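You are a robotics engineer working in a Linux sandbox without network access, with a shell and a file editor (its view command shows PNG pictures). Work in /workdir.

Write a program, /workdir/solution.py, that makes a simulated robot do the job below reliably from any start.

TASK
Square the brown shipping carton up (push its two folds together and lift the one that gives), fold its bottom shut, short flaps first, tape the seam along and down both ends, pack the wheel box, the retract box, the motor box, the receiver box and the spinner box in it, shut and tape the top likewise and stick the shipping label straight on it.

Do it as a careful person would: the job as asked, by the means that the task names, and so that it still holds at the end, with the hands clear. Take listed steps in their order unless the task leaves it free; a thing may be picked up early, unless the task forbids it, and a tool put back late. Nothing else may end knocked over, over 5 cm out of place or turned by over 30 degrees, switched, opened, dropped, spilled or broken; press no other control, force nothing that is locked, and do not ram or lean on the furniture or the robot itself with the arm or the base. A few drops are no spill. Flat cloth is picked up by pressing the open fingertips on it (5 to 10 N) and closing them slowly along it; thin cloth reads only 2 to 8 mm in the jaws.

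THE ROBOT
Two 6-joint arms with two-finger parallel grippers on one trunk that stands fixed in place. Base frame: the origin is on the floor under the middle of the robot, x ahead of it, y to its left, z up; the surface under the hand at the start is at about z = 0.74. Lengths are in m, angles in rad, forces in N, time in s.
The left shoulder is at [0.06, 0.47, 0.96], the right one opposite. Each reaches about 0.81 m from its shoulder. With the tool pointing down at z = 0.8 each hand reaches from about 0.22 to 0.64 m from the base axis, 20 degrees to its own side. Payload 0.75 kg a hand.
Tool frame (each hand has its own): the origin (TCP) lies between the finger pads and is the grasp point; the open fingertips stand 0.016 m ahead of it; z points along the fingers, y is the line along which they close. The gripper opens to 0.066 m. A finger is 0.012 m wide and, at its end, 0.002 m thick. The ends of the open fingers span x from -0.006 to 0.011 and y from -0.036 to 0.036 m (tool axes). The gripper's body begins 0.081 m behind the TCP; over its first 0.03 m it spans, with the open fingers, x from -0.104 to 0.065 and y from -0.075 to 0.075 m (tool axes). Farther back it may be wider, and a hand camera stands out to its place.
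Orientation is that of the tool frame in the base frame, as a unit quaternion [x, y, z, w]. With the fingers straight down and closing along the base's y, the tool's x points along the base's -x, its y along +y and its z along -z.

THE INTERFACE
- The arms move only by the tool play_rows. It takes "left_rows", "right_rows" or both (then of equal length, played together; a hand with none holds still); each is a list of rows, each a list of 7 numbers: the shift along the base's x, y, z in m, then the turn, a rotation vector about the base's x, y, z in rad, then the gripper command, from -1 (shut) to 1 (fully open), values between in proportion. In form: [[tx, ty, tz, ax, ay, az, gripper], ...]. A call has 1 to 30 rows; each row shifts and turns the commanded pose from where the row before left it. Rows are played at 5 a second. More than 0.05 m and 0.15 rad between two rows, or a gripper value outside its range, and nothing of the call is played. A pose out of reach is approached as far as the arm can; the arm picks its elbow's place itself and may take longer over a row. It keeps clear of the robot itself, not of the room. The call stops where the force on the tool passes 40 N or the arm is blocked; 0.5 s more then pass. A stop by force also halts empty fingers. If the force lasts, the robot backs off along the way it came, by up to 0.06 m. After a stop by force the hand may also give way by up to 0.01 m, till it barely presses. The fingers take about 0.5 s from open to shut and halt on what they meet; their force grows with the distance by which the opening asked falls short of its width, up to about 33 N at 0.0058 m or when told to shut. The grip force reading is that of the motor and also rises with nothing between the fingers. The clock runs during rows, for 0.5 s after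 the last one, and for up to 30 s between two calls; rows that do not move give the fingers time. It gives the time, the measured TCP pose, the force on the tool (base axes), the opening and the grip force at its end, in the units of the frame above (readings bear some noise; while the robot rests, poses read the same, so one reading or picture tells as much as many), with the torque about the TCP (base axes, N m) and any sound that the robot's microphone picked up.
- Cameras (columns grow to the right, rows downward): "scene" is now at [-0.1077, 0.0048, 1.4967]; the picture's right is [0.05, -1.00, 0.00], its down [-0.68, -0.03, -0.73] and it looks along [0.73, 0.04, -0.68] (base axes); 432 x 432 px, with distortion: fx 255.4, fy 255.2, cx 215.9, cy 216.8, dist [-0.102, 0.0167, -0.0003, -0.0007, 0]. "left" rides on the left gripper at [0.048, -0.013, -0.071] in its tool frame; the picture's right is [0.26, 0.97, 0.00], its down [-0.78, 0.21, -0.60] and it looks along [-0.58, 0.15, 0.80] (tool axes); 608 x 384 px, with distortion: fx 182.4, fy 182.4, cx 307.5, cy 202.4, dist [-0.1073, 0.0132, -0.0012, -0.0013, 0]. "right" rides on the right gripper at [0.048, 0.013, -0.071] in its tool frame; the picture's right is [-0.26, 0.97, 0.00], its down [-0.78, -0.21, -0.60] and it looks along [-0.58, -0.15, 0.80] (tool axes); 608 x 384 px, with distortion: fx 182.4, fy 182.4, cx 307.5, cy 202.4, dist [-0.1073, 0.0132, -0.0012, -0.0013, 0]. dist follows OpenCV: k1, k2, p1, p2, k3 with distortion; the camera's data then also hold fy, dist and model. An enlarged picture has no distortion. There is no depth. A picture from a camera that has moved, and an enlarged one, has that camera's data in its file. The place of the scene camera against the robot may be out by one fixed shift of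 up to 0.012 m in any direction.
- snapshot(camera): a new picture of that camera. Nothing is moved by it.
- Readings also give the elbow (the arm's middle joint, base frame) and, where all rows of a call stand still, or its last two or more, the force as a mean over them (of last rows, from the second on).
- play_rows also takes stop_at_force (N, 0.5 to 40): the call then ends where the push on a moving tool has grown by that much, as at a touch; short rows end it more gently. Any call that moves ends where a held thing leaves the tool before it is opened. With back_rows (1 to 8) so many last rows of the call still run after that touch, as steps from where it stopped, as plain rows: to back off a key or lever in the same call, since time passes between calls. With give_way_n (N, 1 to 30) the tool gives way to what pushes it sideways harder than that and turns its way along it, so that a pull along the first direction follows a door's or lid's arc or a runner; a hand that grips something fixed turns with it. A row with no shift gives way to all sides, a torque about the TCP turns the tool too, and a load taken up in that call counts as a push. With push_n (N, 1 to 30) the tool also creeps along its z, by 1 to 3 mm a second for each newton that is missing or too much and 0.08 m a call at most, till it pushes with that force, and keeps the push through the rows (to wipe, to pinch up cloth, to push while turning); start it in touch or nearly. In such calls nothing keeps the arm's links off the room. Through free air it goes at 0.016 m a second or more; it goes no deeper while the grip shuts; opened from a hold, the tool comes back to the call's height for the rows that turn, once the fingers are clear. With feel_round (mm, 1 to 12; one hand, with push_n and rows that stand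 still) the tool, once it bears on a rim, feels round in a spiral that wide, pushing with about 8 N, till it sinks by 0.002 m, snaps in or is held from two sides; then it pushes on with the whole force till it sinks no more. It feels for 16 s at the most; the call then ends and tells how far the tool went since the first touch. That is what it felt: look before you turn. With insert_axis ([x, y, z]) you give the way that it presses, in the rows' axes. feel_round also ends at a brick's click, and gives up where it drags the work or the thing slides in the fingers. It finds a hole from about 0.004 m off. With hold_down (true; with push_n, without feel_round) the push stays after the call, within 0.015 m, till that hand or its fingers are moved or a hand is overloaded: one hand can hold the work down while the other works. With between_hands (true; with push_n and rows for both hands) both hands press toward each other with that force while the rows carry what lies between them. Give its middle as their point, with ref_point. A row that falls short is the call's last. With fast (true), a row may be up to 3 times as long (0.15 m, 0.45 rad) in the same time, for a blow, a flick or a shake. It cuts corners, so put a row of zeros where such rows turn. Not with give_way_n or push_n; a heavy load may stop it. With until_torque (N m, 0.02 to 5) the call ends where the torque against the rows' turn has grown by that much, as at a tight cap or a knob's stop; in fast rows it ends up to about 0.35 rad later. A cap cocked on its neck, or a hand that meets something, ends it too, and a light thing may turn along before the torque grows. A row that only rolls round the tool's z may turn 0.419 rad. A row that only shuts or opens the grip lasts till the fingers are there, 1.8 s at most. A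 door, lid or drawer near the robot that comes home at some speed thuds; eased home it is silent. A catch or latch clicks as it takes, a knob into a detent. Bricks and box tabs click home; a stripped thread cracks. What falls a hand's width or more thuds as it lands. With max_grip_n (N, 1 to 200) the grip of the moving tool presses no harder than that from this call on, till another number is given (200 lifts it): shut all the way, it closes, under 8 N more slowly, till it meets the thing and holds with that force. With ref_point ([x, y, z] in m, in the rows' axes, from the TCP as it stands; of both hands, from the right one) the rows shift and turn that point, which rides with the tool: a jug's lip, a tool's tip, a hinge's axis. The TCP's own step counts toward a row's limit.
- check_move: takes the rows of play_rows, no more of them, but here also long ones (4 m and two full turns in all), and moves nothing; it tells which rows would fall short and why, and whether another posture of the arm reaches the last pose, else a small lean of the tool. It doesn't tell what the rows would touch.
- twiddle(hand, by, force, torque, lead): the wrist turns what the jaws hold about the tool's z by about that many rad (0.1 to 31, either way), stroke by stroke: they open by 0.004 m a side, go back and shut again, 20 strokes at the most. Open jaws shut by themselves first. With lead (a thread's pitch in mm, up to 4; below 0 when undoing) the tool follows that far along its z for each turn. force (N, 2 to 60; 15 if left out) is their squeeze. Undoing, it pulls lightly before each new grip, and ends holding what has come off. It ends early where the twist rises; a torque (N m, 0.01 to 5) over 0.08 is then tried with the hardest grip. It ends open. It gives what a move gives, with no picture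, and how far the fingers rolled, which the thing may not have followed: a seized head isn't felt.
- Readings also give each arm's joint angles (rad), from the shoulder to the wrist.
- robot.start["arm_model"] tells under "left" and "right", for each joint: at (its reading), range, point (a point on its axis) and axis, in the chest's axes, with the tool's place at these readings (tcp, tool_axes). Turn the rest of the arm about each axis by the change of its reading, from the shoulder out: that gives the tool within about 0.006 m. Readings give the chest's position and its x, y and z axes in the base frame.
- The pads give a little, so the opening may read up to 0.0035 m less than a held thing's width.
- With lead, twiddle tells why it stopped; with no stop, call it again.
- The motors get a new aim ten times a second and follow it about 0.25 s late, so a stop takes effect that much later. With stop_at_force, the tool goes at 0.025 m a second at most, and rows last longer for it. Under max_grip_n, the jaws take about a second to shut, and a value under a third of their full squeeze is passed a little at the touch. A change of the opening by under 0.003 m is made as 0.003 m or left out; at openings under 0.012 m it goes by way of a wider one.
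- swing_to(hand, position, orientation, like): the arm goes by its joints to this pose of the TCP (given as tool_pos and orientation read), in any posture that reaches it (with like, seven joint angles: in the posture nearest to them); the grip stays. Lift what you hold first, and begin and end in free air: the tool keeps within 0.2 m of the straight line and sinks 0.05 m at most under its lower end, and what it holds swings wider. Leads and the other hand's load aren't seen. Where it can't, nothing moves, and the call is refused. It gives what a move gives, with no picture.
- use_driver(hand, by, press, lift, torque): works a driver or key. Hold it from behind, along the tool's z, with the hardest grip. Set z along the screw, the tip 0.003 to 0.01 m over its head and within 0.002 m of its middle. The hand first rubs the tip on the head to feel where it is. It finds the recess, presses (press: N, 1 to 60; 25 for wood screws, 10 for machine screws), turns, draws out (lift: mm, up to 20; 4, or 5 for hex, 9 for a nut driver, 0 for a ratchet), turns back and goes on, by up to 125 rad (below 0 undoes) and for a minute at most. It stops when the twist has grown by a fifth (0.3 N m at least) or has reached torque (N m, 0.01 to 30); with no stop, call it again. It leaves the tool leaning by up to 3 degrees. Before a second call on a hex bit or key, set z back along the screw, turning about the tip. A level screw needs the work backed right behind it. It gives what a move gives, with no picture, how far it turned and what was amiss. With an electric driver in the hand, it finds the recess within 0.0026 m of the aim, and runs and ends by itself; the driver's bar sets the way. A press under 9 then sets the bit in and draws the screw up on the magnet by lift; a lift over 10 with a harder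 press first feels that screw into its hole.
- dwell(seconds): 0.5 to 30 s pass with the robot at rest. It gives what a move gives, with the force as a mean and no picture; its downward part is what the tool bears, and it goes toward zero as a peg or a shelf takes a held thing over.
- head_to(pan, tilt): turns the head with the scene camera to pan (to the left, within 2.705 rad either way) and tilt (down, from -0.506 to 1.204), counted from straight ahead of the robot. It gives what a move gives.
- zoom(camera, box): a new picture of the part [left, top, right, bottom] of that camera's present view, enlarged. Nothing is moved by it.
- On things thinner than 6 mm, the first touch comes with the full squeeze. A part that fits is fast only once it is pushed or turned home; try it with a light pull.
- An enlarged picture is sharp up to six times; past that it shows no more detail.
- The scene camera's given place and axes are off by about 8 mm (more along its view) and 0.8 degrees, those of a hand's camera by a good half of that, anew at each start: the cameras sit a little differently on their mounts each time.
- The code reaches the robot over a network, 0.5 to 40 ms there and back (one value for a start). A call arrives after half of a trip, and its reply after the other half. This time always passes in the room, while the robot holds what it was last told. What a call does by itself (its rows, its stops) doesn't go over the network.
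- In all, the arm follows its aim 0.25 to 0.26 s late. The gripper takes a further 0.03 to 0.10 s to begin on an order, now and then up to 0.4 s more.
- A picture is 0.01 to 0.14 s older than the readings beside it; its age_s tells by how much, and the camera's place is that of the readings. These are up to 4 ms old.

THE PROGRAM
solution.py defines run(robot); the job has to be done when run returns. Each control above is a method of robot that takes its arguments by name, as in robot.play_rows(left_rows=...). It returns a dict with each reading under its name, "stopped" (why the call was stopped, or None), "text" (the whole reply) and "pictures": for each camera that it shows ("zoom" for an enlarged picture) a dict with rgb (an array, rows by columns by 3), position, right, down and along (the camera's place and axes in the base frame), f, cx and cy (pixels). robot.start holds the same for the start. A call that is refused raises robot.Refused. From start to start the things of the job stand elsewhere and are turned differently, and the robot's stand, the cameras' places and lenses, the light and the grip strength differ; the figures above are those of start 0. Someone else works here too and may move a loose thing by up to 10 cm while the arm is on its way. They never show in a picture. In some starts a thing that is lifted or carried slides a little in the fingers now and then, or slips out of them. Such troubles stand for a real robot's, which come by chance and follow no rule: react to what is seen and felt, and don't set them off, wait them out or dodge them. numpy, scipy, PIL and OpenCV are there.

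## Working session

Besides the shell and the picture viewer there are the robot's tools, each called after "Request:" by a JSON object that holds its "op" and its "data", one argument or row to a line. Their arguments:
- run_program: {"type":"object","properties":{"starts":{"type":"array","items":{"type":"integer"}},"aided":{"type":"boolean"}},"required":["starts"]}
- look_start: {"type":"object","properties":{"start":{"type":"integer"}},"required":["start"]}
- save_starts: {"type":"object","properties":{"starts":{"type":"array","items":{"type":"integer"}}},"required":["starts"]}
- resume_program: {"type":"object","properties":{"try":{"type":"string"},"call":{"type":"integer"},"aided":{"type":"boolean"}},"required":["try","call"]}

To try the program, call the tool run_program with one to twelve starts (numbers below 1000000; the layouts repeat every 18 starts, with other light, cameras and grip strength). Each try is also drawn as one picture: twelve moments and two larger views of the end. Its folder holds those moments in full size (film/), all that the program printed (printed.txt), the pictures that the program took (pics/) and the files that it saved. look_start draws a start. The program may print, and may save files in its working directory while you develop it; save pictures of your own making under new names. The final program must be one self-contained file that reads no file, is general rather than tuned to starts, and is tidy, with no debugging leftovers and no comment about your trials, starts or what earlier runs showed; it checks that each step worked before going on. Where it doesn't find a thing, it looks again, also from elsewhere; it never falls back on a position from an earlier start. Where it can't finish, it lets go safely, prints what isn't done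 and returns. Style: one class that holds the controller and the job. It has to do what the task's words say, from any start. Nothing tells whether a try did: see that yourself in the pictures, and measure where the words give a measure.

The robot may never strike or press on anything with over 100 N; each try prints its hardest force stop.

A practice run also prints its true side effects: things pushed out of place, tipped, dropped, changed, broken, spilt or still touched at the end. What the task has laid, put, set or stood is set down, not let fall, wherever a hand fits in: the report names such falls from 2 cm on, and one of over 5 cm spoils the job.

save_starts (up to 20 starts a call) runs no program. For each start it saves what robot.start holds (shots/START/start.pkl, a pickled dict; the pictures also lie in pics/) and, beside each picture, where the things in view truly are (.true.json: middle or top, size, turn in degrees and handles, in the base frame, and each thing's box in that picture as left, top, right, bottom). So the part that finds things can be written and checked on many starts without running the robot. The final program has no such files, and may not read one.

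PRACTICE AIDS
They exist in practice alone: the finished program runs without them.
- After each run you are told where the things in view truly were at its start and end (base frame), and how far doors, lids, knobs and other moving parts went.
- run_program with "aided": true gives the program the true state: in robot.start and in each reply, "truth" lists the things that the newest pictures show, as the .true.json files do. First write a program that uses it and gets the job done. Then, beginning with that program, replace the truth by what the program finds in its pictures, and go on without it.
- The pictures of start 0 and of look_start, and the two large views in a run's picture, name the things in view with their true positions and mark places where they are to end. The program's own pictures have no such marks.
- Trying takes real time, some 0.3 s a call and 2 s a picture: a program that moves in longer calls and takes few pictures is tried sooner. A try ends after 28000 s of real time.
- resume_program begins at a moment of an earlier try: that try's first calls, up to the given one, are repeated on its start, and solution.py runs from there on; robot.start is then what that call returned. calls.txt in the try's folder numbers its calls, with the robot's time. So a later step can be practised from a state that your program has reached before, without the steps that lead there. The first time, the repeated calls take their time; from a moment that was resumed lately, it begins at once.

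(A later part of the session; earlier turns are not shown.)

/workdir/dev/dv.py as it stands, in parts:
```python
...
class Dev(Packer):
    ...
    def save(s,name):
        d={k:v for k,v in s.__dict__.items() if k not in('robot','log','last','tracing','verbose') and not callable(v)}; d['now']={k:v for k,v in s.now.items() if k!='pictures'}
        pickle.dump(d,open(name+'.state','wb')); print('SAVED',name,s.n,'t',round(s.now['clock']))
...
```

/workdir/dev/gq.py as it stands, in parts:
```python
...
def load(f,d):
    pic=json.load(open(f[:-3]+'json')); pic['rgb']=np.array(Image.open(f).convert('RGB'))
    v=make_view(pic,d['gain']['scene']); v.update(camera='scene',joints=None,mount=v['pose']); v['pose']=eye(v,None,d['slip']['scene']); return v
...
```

View /workdir/view/a.png

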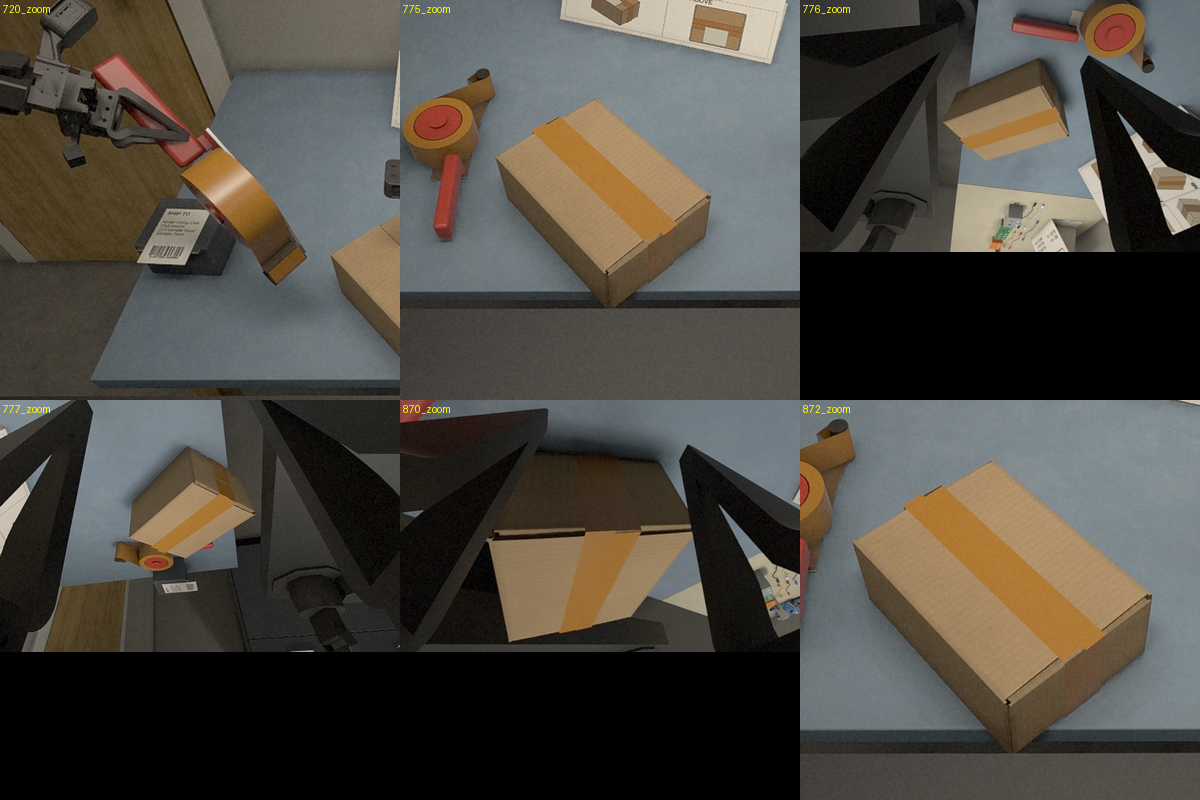

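Request:
{"op": "run_program", "data": {
  "starts": [132,133,134,135,136,137],
  "aided": false
}}

```text
start 132: the program ran to its end; ended at 880 s after 748 calls; force stops 0; side effects: none; picture: runs/137_start132/film.png
truly, at the start (base frame, m): wheel box middle [0.589, -0.242, 0.755], turned -129.0 degrees; brown shipping carton inside top [0.369, 0.106, 0.828], turned -84.0 degrees; retract box middle [0.623, -0.387, 0.756], turned 65.0 degrees; motor box middle [0.46, -0.237, 0.76], turned -91.0 degrees; receiver box middle [0.512, -0.357, 0.752], turned 18.0 degrees; spinner box middle [0.34, -0.327, 0.761], turned 68.0 degrees; shipping label middle [0.43, 0.477, 0.815], turned -94.0 degrees; brown shipping carton left bottom flap middle [0.32, 0.137, 0.749], turned to 0.0 degrees (shut 90.0, open 0.0); brown shipping carton front bottom flap middle [0.32, 0.101, 0.742], turned to 0.0 degrees (shut 90.0, open 0.0); brown shipping carton back bottom flap middle [0.338, -0.068, 0.752], turned to 0.0 degrees (shut 90.0, open 0.0); brown shipping carton back wall middle [0.431, -0.058, 0.752], turned to 178.0 degrees (shut 90.0, open 0.0); brown shipping carton left wall middle [0.41, 0.146, 0.749], turned to 2.0 degrees (shut 90.0, open 0.0); brown shipping carton back top flap middle [0.524, -0.048, 0.752], turned to 0.0 degrees (shut 90.0, open 0.0); brown shipping carton left top flap middle [0.499, 0.155, 0.749], turned to 0.0 degrees (shut 90.0, open 0.0); brown shipping carton front top flap middle [0.507, 0.121, 0.742], turned to 0.0 degrees (shut 90.0, open 0.0); red tape gun middle [0.433, 0.332, 0.769], turned 0.0 degrees
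truly, at the end (base frame, m): brown shipping carton middle [0.415, -0.013, 0.792], turned -141.0 degrees; shipping label middle [0.334, 0.088, 0.845], turned -51.0 degrees; red tape gun middle [0.43, 0.333, 0.769], turned 0.0 degrees; label feeder middle [0.456, 0.475, 0.777], turned -94.0 degrees; brown shipping carton back top flap middle [0.338, 0.092, 0.843], turned to 90.0 degrees (shut 90.0, open 0.0); brown shipping carton left top flap middle [0.423, 0.106, 0.839], turned to 89.8 degrees (shut 90.0, open 0.0); brown shipping carton back wall middle [0.311, 0.125, 0.792], turned to 88.1 degrees (shut 90.0, open 0.0); brown shipping carton left wall middle [0.458, 0.132, 0.792], turned to 91.9 degrees (shut 90.0, open 0.0); brown shipping carton front top flap middle [0.388, 0.02, 0.843], turned to 90.1 degrees (shut 90.0, open 0.0); brown shipping carton left bottom flap middle [0.423, 0.106, 0.745], turned to 89.7 degrees (shut 90.0, open 0.0); brown shipping carton right top flap middle [0.303, 0.005, 0.837], turned to 92.4 degrees (shut 90.0, open 0.0)
truly, parts that move: brown shipping carton left bottom flap turns from 90 (shut) to 0 (open) degrees: 0 at the start, -0.3 to 169.7 on the way, 89.7 at the end; brown shipping carton front bottom flap turns from 90 (shut) to 0 (open) degrees: 0 at the start, -3.4 to 90.3 on the way, 90 at the end; brown shipping carton back bottom flap turns from 90 (shut) to 0 (open) degrees: 0 at the start, -18.9 to 90.3 on the way, 90 at the end; brown shipping carton back wall turns from 90 (shut) to 0 (open) degrees: 178 at the start, 77.4 to 178 on the way, 88.1 at the end; brown shipping carton left wall turns from 90 (shut) to 0 (open) degrees: 2 at the start, 2 to 102.6 on the way, 91.9 at the end; brown shipping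 carton back top flap turns from 90 (shut) to 0 (open) degrees: 0 at the start, -38.1 to 90.3 on the way, 90 at the end; brown shipping carton left top flap turns from 90 (shut) to 0 (open) degrees: 0 at the start, -0.7 to 93.9 on the way, 89.8 at the end; brown shipping carton front top flap turns from 90 (shut) to 0 (open) degrees: 0 at the start, -40.4 to 90.4 on the way, 90.1 at the end
The carton is packed, taped and labelled.

start 133: the program ran to its end; ended at 878 s after 744 calls; force stops 0; side effects: none; picture: runs/137_start133/film.png
truly, at the start (base frame, m): wheel box middle [0.61, -0.226, 0.755], turned 37.0 degrees; brown shipping carton inside top [0.412, 0.118, 0.828], turned -99.0 degrees; retract box middle [0.491, -0.27, 0.756], turned -21.0 degrees; motor box middle [0.35, -0.372, 0.76], turned -75.0 degrees; receiver box middle [0.386, -0.247, 0.752], turned -58.0 degrees; spinner box middle [0.459, -0.361, 0.761], turned -88.0 degrees; shipping label middle [0.536, 0.469, 0.815], turned -88.0 degrees; brown shipping carton back wall middle [0.43, -0.057, 0.752], turned to 178.0 degrees (shut 90.0, open 0.0); brown shipping carton back bottom flap middle [0.337, -0.043, 0.752], turned to 0.0 degrees (shut 90.0, open 0.0); brown shipping carton back top flap middle [0.523, -0.071, 0.752], turned to 0.0 degrees (shut 90.0, open 0.0); brown shipping carton front bottom flap middle [0.363, 0.125, 0.742], turned to 0.0 degrees (shut 90.0, open 0.0); brown shipping carton left bottom flap middle [0.372, 0.159, 0.749], turned to 0.0 degrees (shut 90.0, open 0.0); brown shipping carton left wall middle [0.461, 0.146, 0.749], turned to 2.0 degrees (shut 90.0, open 0.0); brown shipping carton front top flap middle [0.548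, 0.097, 0.742], turned to 0.0 degrees (shut 90.0, open 0.0); red tape gun middle [0.425, 0.32, 0.769], turned 0.0 degrees; brown shipping carton left top flap middle [0.55, 0.132, 0.749], turned to 0.0 degrees (shut 90.0, open 0.0)
truly, at the end (base frame, m): brown shipping carton middle [0.416, -0.001, 0.792], turned -138.0 degrees; shipping label middle [0.327, 0.095, 0.846], turned -48.0 degrees; red tape gun middle [0.428, 0.321, 0.769], turned 0.0 degrees; brown shipping carton back top flap middle [0.333, 0.1, 0.844], turned to 89.3 degrees (shut 90.0, open 0.0); brown shipping carton left top flap middle [0.418, 0.119, 0.84], turned to 89.7 degrees (shut 90.0, open 0.0); brown shipping carton back wall middle [0.305, 0.132, 0.793], turned to 88.1 degrees (shut 90.0, open 0.0); brown shipping carton left wall middle [0.451, 0.147, 0.793], turned to 91.9 degrees (shut 90.0, open 0.0); label feeder middle [0.562, 0.47, 0.777], turned -88.0 degrees; brown shipping carton front top flap middle [0.387, 0.031, 0.843], turned to 89.7 degrees (shut 90.0, open 0.0); brown shipping carton left bottom flap middle [0.418, 0.119, 0.746], turned to 89.7 degrees (shut 90.0, open 0.0); brown shipping carton right top flap middle [0.303, 0.012, 0.838], turned to 91.8 degrees (shut 90.0, open 0.0)
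truly, parts that move: brown shipping carton back wall turns from 90 (shut) to 0 (open) degrees: 178 at the start, 83 to 178 on the way, 88.1 at the end; brown shipping carton back bottom flap turns from 90 (shut) to 0 (open) degrees: 0 at the start, -23 to 90.3 on the way, 89.7 at the end; brown shipping carton back top flap turns from 90 (shut) to 0 (open) degrees: 0 at the start, -46.6 to 90.3 on the way, 89.3 at the end; brown shipping carton front bottom flap turns from 90 (shut) to 0 (open) degrees: 0 at the start, -3.4 to 90.3 on the way, 89.7 at the end; brown shipping carton left bottom flap turns from 90 (shut) to 0 (open) degrees: 0 at the start, -0.6 to 171.7 on the way, 89.7 at the end; brown shipping carton left wall turns from 90 (shut) to 0 (open) degrees: 2 at the start, 2 to 97 on the way, 91.9 at the end; brown shipping carton front top flap turns from 90 (shut) to 0 (open) degrees: 0 at the start, -35.7 to 90.4 on the way, 89.7 at the end; brown shipping carton left top flap turns from 90 (shut) to 0 (open) degrees: 0 at the start, -0.2 to 93.7 on the way, 89.7 at the end
The carton is packed, taped and labelled.

start 134: the program ran to its end; ended at 951 s after 815 calls; force stops 0; side effects: none; picture: runs/137_start134/film.png
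truly, at the start (base frame, m): wheel box middle [0.393, -0.329, 0.755], turned 15.0 degrees; brown shipping carton inside top [0.389, 0.079, 0.828], turned -99.0 degrees; retract box middle [0.613, -0.299, 0.756], turned 174.0 degrees; motor box middle [0.297, -0.268, 0.76], turned -97.0 degrees; receiver box middle [0.302, -0.388, 0.752], turned 87.0 degrees; spinner box middle [0.411, -0.425, 0.761], turned 113.0 degrees; shipping label middle [0.503, 0.482, 0.815], turned -91.0 degrees; brown shipping carton back wall middle [0.408, -0.096, 0.752], turned to 178.0 degrees (shut 90.0, open 0.0); brown shipping carton back bottom flap middle [0.315, -0.082, 0.752], turned to 0.0 degrees (shut 90.0, open 0.0); brown shipping carton back top flap middle [0.501, -0.11, 0.752], turned to 0.0 degrees (shut 90.0, open 0.0); brown shipping carton front bottom flap middle [0.341, 0.086, 0.742], turned to 0.0 degrees (shut 90.0, open 0.0); brown shipping carton left bottom flap middle [0.35, 0.12, 0.749], turned to 0.0 degrees (shut 90.0, open 0.0); brown shipping carton left wall middle [0.439, 0.107, 0.749], turned to 2.0 degrees (shut 90.0, open 0.0); brown shipping carton left top flap middle [0.528, 0.093, 0.749], turned to 0.0 degrees (shut 90.0, open 0.0); brown shipping carton front top flap middle [0.526, 0.058, 0.742], turned to 0.0 degrees (shut 90.0, open 0.0); red tape gun middle [0.424, 0.325, 0.769], turned 0.0 degrees
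truly, at the end (base frame, m): brown shipping carton middle [0.425, -0.01, 0.792], turned -139.0 degrees; shipping label middle [0.336, 0.088, 0.846], turned -49.0 degrees; red tape gun middle [0.421, 0.326, 0.769], turned 3.0 degrees; brown shipping carton back top flap middle [0.344, 0.092, 0.844], turned to 89.1 degrees (shut 90.0, open 0.0); brown shipping carton left top flap middle [0.43, 0.11, 0.839], turned to 89.7 degrees (shut 90.0, open 0.0); label feeder middle [0.529, 0.481, 0.777], turned -91.0 degrees; brown shipping carton back wall middle [0.316, 0.125, 0.792], turned to 88.2 degrees (shut 90.0, open 0.0); brown shipping carton left wall middle [0.463, 0.137, 0.792], turned to 91.8 degrees (shut 90.0, open 0.0); brown shipping carton front top flap middle [0.397, 0.023, 0.843], turned to 89.9 degrees (shut 90.0, open 0.0); brown shipping carton left bottom flap middle [0.43, 0.11, 0.745], turned to 89.7 degrees (shut 90.0, open 0.0); brown shipping carton right top flap middle [0.312, 0.005, 0.838], turned to 91.9 degrees (shut 90.0, open 0.0)
truly, parts that move: brown shipping carton back wall turns from 90 (shut) to 0 (open) degrees: 178 at the start, 80.1 to 178 on the way, 88.2 at the end; brown shipping carton back bottom flap turns from 90 (shut) to 0 (open) degrees: 0 at the start, -18.4 to 90.3 on the way, 90 at the end; brown shipping carton back top flap turns from 90 (shut) to 0 (open) degrees: 0 at the start, -39.7 to 90.3 on the way, 89.1 at the end; brown shipping carton front bottom flap turns from 90 (shut) to 0 (open) degrees: 0 at the start, -3.5 to 90.3 on the way, 90 at the end; brown shipping carton left bottom flap turns from 90 (shut) to 0 (open) degrees: 0 at the start, -0.5 to 172 on the way, 89.7 at the end; brown shipping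 carton left wall turns from 90 (shut) to 0 (open) degrees: 2 at the start, 2 to 99.9 on the way, 91.8 at the end; brown shipping carton left top flap turns from 90 (shut) to 0 (open) degrees: 0 at the start, -1.3 to 93.7 on the way, 89.7 at the end; brown shipping carton front top flap turns from 90 (shut) to 0 (open) degrees: 0 at the start, -41.2 to 90.3 on the way, 89.9 at the end
The carton is packed, taped and labelled.

start 135: the program ran to its end; ended at 931 s after 823 calls; force stops 0; side effects: none; picture: runs/137_start135/film.png
truly, at the start (base frame, m): wheel box middle [0.627, -0.282, 0.755], turned -55.0 degrees; brown shipping carton inside top [0.411, 0.108, 0.828], turned -86.0 degrees; retract box middle [0.666, -0.116, 0.756], turned -48.0 degrees; motor box middle [0.301, -0.37, 0.76], turned -104.0 degrees; receiver box middle [0.489, -0.289, 0.752], turned 13.0 degrees; spinner box middle [0.393, -0.283, 0.761], turned -124.0 degrees; shipping label middle [0.439, 0.478, 0.815], turned -97.0 degrees; brown shipping carton left bottom flap middle [0.363, 0.14, 0.749], turned to 0.0 degrees (shut 90.0, open 0.0); brown shipping carton front bottom flap middle [0.362, 0.105, 0.742], turned to 0.0 degrees (shut 90.0, open 0.0); brown shipping carton left wall middle [0.453, 0.147, 0.749], turned to 2.0 degrees (shut 90.0, open 0.0); brown shipping carton back bottom flap middle [0.374, -0.065, 0.752], turned to 0.0 degrees (shut 90.0, open 0.0); brown shipping carton left top flap middle [0.543, 0.153, 0.749], turned to 0.0 degrees (shut 90.0, open 0.0); brown shipping carton back wall middle [0.468, -0.058, 0.752], turned to 178.0 degrees (shut 90.0, open 0.0); brown shipping carton front top flap middle [0.549, 0.119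, 0.742], turned to 0.0 degrees (shut 90.0, open 0.0); brown shipping carton right bottom flap middle [0.381, -0.099, 0.745], turned to -0.0 degrees (shut 90.0, open 0.0); red tape gun middle [0.478, 0.315, 0.769], turned 0.0 degrees
truly, at the end (base frame, m): brown shipping carton middle [0.41, -0.015, 0.792], turned -141.0 degrees; shipping label middle [0.326, 0.083, 0.846], turned -51.0 degrees; label feeder middle [0.465, 0.475, 0.777], turned -97.0 degrees; red tape gun middle [0.48, 0.314, 0.769], turned 1.0 degrees; brown shipping carton back top flap middle [0.332, 0.089, 0.844], turned to 89.2 degrees (shut 90.0, open 0.0); brown shipping carton left top flap middle [0.417, 0.105, 0.839], turned to 89.7 degrees (shut 90.0, open 0.0); brown shipping carton back wall middle [0.305, 0.123, 0.792], turned to 88.0 degrees (shut 90.0, open 0.0); brown shipping carton left wall middle [0.452, 0.131, 0.792], turned to 92.0 degrees (shut 90.0, open 0.0); brown shipping carton front top flap middle [0.383, 0.018, 0.844], turned to 89.3 degrees (shut 90.0, open 0.0); brown shipping carton left bottom flap middle [0.417, 0.105, 0.745], turned to 89.7 degrees (shut 90.0, open 0.0); brown shipping carton right top flap middle [0.298, 0.003, 0.837], turned to 92.6 degrees (shut 90.0, open 0.0)
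truly, parts that move: brown shipping carton left bottom flap turns from 90 (shut) to 0 (open) degrees: 0 at the start, -0.3 to 172 on the way, 89.7 at the end; brown shipping carton front bottom flap turns from 90 (shut) to 0 (open) degrees: 0 at the start, -3.4 to 90.3 on the way, 90 at the end; brown shipping carton left wall turns from 90 (shut) to 0 (open) degrees: 2 at the start, 2 to 97.5 on the way, 92 at the end; brown shipping carton back bottom flap turns from 90 (shut) to 0 (open) degrees: 0 at the start, -19.9 to 90.3 on the way, 90 at the end; brown shipping carton left top flap turns from 90 (shut) to 0 (open) degrees: 0 at the start, -1.2 to 93.9 on the way, 89.7 at the end; brown shipping carton back wall turns from 90 (shut) to 0 (open) degrees: 178 at the start, 82.5 to 178 on the way, 88 at the end; brown shipping carton front top flap turns from 90 (shut) to 0 (open) degrees: 0 at the start, -38.1 to 90.4 on the way, 89.3 at the end; brown shipping carton right bottom flap turns from 90 (shut) to 0 (open) degrees: -0 at the start, -0.2 to 168.2 on the way, 89.7 at the end
The carton is packed, taped and labelled.

start 136: the program ran to its end; ended at 921 s after 779 calls; force stops 0; side effects: none; picture: runs/137_start136/film.png
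truly, at the start (base frame, m): wheel box middle [0.459, -0.241, 0.755], turned -152.0 degrees; brown shipping carton inside top [0.345, 0.084, 0.828], turned -70.0 degrees; retract box middle [0.593, -0.281, 0.756], turned 11.0 degrees; motor box middle [0.327, -0.24, 0.76], turned 173.0 degrees; receiver box middle [0.338, -0.396, 0.752], turned -19.0 degrees; spinner box middle [0.662, -0.094, 0.761], turned -34.0 degrees; shipping label middle [0.492, 0.468, 0.815], turned -87.0 degrees; brown shipping carton left wall middle [0.374, 0.133, 0.749], turned to 2.0 degrees (shut 90.0, open 0.0); brown shipping carton left top flap middle [0.459, 0.164, 0.749], turned to 0.0 degrees (shut 90.0, open 0.0); brown shipping carton front top flap middle [0.475, 0.132, 0.742], turned to 0.0 degrees (shut 90.0, open 0.0); brown shipping carton left bottom flap middle [0.29, 0.101, 0.749], turned to 0.0 degrees (shut 90.0, open 0.0); brown shipping carton front bottom flap middle [0.299, 0.067, 0.742], turned to 0.0 degrees (shut 90.0, open 0.0); brown shipping carton back bottom flap middle [0.358, -0.092, 0.752], turned to 0.0 degrees (shut 90.0, open 0.0); red tape gun middle [0.43, 0.32, 0.769], turned -1.0 degrees; brown shipping carton back wall middle [0.446, -0.059, 0.752], turned to 178.0 degrees (shut 90.0, open 0.0); brown shipping carton back top flap middle [0.534, -0.027, 0.752], turned to 0.0 degrees (shut 90.0, open 0.0)
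truly, at the end (base frame, m): brown shipping carton middle [0.421, -0.007, 0.792], turned -140.0 degrees; shipping label middle [0.334, 0.093, 0.845], turned -50.0 degrees; red tape gun middle [0.436, 0.33, 0.769], turned 5.0 degrees; label feeder middle [0.518, 0.469, 0.777], turned -87.0 degrees; brown shipping carton back top flap middle [0.341, 0.096, 0.843], turned to 89.4 degrees (shut 90.0, open 0.0); brown shipping carton left top flap middle [0.426, 0.113, 0.839], turned to 89.7 degrees (shut 90.0, open 0.0); brown shipping carton back wall middle [0.313, 0.129, 0.792], turned to 88.1 degrees (shut 90.0, open 0.0); brown shipping carton left wall middle [0.46, 0.14, 0.792], turned to 91.9 degrees (shut 90.0, open 0.0); brown shipping carton front top flap middle [0.393, 0.026, 0.843], turned to 90.0 degrees (shut 90.0, open 0.0); brown shipping carton left bottom flap middle [0.426, 0.113, 0.745], turned to 89.7 degrees (shut 90.0, open 0.0); brown shipping carton right top flap middle [0.308, 0.009, 0.838], turned to 91.8 degrees (shut 90.0, open 0.0)
truly, parts that move: brown shipping carton left wall turns from 90 (shut) to 0 (open) degrees: 2 at the start, 2 to 98.2 on the way, 91.9 at the end; brown shipping carton left top flap turns from 90 (shut) to 0 (open) degrees: 0 at the start, -0.6 to 93.6 on the way, 89.7 at the end; brown shipping carton front top flap turns from 90 (shut) to 0 (open) degrees: 0 at the start, -36.3 to 90.3 on the way, 90 at the end; brown shipping carton left bottom flap turns from 90 (shut) to 0 (open) degrees: 0 at the start, -0.7 to 171.9 on the way, 89.7 at the end; brown shipping carton front bottom flap turns from 90 (shut) to 0 (open) degrees: 0 at the start, -3.3 to 90.3 on the way, 90 at the end; brown shipping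 carton back bottom flap turns from 90 (shut) to 0 (open) degrees: 0 at the start, -18.9 to 90.3 on the way, 90 at the end; brown shipping carton back wall turns from 90 (shut) to 0 (open) degrees: 178 at the start, 81.8 to 178 on the way, 88.1 at the end; brown shipping carton back top flap turns from 90 (shut) to 0 (open) degrees: 0 at the start, -39.1 to 90.3 on the way, 89.4 at the end
The carton is packed, taped and labelled.

start 137: the program ran to its end; ended at 926 s after 775 calls; force stops 0; side effects: none; picture: runs/137_start137/film.png
truly, at the start (base frame, m): wheel box middle [0.591, -0.394, 0.755], turned -79.0 degrees; brown shipping carton inside top [0.339, 0.076, 0.828], turned -71.0 degrees; retract box middle [0.521, -0.284, 0.756], turned 130.0 degrees; motor box middle [0.343, -0.268, 0.76], turned -19.0 degrees; receiver box middle [0.699, -0.137, 0.752], turned -152.0 degrees; spinner box middle [0.681, -0.251, 0.761], turned 161.0 degrees; shipping label middle [0.564, 0.481, 0.815], turned -92.0 degrees; brown shipping carton back bottom flap middle [0.349, -0.101, 0.752], turned to 0.0 degrees (shut 90.0, open 0.0); brown shipping carton left wall middle [0.369, 0.124, 0.749], turned to 2.0 degrees (shut 90.0, open 0.0); brown shipping carton left bottom flap middle [0.285, 0.094, 0.749], turned to 0.0 degrees (shut 90.0, open 0.0); brown shipping carton back wall middle [0.438, -0.069, 0.752], turned to 178.0 degrees (shut 90.0, open 0.0); brown shipping carton front bottom flap middle [0.293, 0.06, 0.742], turned to 0.0 degrees (shut 90.0, open 0.0); brown shipping carton left top flap middle [0.454, 0.154, 0.749], turned to 0.0 degrees (shut 90.0, open 0.0); brown shipping carton front top flap middle [0.47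, 0.122, 0.742], turned to 0.0 degrees (shut 90.0, open 0.0); brown shipping carton back top flap middle [0.526, -0.038, 0.752], turned to 0.0 degrees (shut 90.0, open 0.0); red tape gun middle [0.521, 0.314, 0.769], turned 4.0 degrees
truly, at the end (base frame, m): brown shipping carton middle [0.413, -0.011, 0.792], turned -138.0 degrees; shipping label middle [0.325, 0.086, 0.845], turned -48.0 degrees; brown shipping carton left top flap middle [0.415, 0.109, 0.839], turned to 89.7 degrees (shut 90.0, open 0.0); brown shipping carton back top flap middle [0.33, 0.091, 0.843], turned to 89.8 degrees (shut 90.0, open 0.0); brown shipping carton back wall middle [0.302, 0.123, 0.792], turned to 88.1 degrees (shut 90.0, open 0.0); brown shipping carton left wall middle [0.448, 0.137, 0.792], turned to 92.0 degrees (shut 90.0, open 0.0); red tape gun middle [0.542, 0.325, 0.769], turned 7.0 degrees; label feeder middle [0.59, 0.48, 0.777], turned -92.0 degrees; brown shipping carton front top flap middle [0.384, 0.021, 0.843], turned to 90.0 degrees (shut 90.0, open 0.0); brown shipping carton left bottom flap middle [0.415, 0.109, 0.745], turned to 89.7 degrees (shut 90.0, open 0.0); brown shipping carton right top flap middle [0.299, 0.003, 0.838], turned to 91.7 degrees (shut 90.0, open 0.0)
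truly, parts that move: brown shipping carton back bottom flap turns from 90 (shut) to 0 (open) degrees: 0 at the start, -13.4 to 90.3 on the way, 90 at the end; brown shipping carton left wall turns from 90 (shut) to 0 (open) degrees: 2 at the start, 2 to 98.1 on the way, 92 at the end; brown shipping carton left bottom flap turns from 90 (shut) to 0 (open) degrees: 0 at the start, -1 to 172 on the way, 89.7 at the end; brown shipping carton back wall turns from 90 (shut) to 0 (open) degrees: 178 at the start, 81.9 to 178 on the way, 88.1 at the end; brown shipping carton front bottom flap turns from 90 (shut) to 0 (open) degrees: 0 at the start, -3.3 to 90.3 on the way, 90 at the end; brown shipping carton left top flap turns from 90 (shut) to 0 (open) degrees: 0 at the start, -1.2 to 93.8 on the way, 89.7 at the end; brown shipping carton front top flap turns from 90 (shut) to 0 (open) degrees: 0 at the start, -38.4 to 90.4 on the way, 90 at the end; brown shipping carton back top flap turns from 90 (shut) to 0 (open) degrees: 0 at the start, -39.1 to 90.3 on the way, 89.8 at the end
The carton is packed, taped and labelled.
```

```bash
cd /workdir && cat > /tmp/six.py <<'EOF'
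import json,glob,os
import numpy as np
from PIL import Image, ImageDraw
def tile(f,w,txt):
    m=Image.open(f[:-5]+'.png').convert('RGB'); a=np.asarray(m)/255.; m=Image.fromarray((a**0.7*255).astype('uint8'))
    m=m.resize((w,int(w*m.height/m.width)),Image.LANCZOS); ImageDraw.Draw(m).text((3,3),txt,fill=(255,255,0)); return m
B=Image.new('RGB',(6*230,5*230))
for k,s in enumerate(range(132,138)):
    fs=sorted(glob.glob(f'runs/137_start{s}/pics/*.json'),key=lambda f:int(os.path.basename(f).split('_')[0]))
    P=[(f,np.array(json.load(open(f))['position'])) for f in fs]
    b=[i for i,(f,p) in enumerate(P) if np.linalg.norm(p-[0.53,0.26,1.01])<0.045 and 'zoom' in f][-1]
    c=[i for i,(f,p) in enumerate(P) if 'right' in os.path.basename(f)][-1]+1
    t=[i for i,(f,p) in enumerate(P) if np.linalg.norm(p-[0.53,0.26,0.94])<0.04][-1]
    e=[i for i,(f,p) in enumerate(P) if p[2]>1.4 and 'zoom' in f][-1]
    print(s,'gun lifts',sum(1 for i,(f,p) in enumerate(P) if 'zoom' in f and p[2]>1.4 and i and 'zoom' in P[i-1][0] and P[i-1][1][1]>0.25 and P[i-1][1][2]<0.99 and P[i-1][1][0]<0.49 and P[i-1][1][1]<0.4))
    for r,i in enumerate((b+1,b,c,t,e)): B.paste(tile(P[i][0],230,str(s)),(k*230,r*230))
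B.save('view/a.png')
EOF
python3 /tmp/six.py; md5sum solution.py runs/137_start*/solution.py | cut -c1-32 | uniq -c
```

```text
132 gun lifts 2
133 gun lifts 2
134 gun lifts 2
135 gun lifts 2
136 gun lifts 2
137 gun lifts 2
      7 cc76c16c52286b3888a5e8d96820aca8
```

View /workdir/view/a.png

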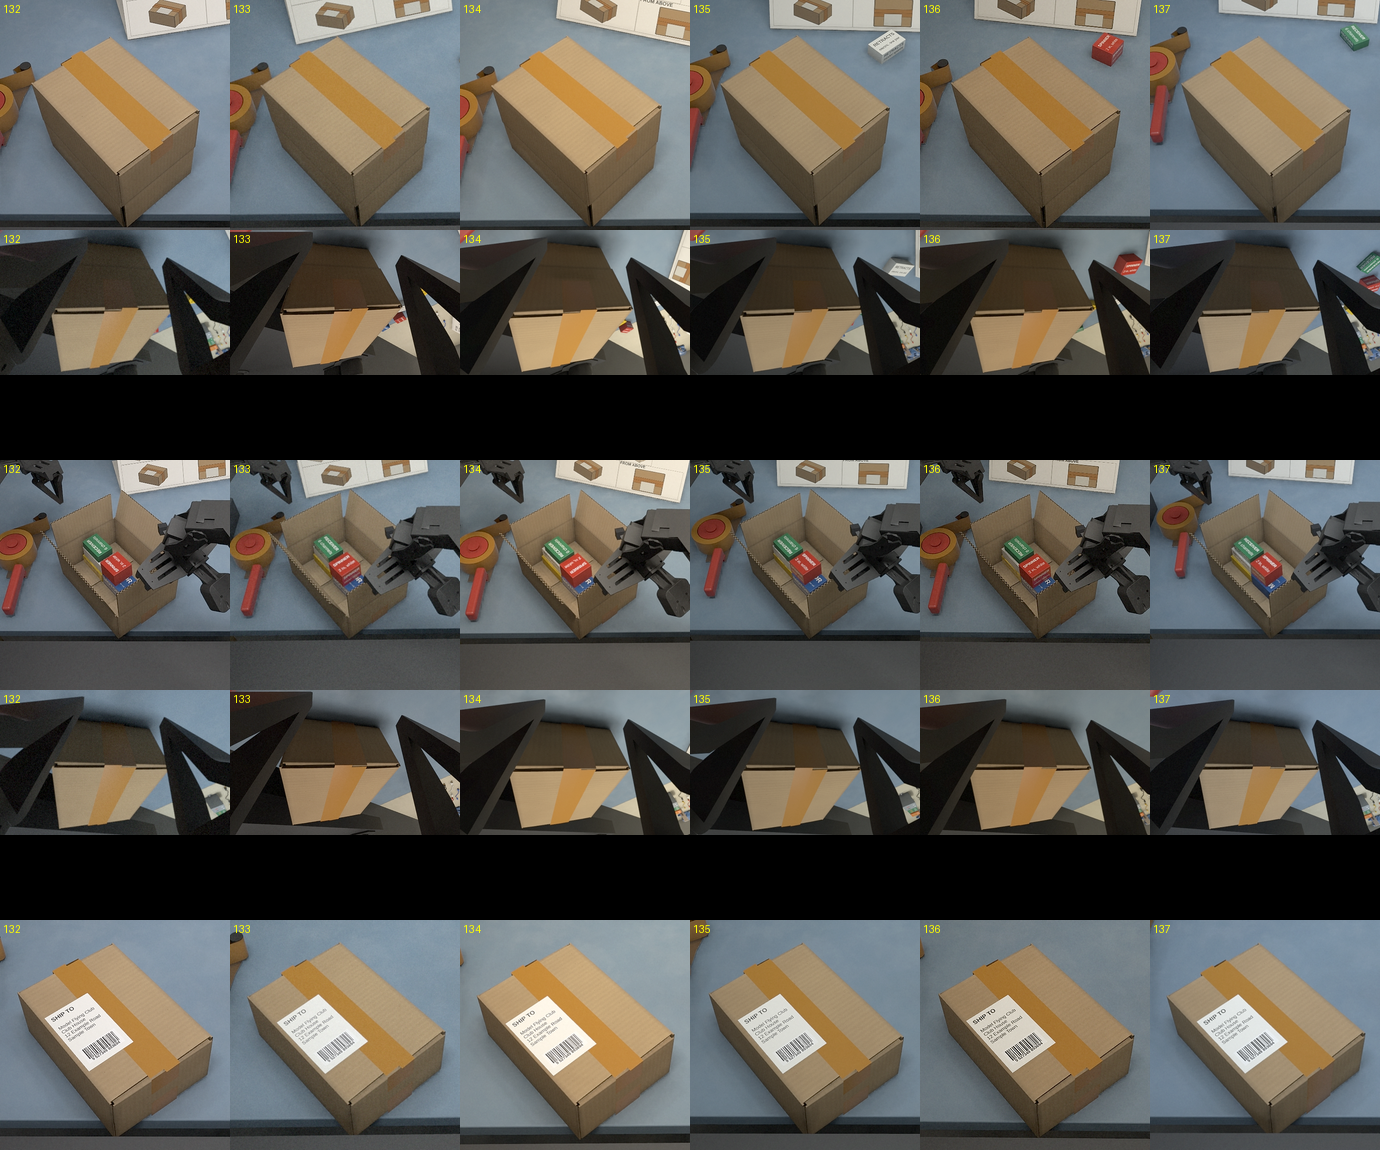

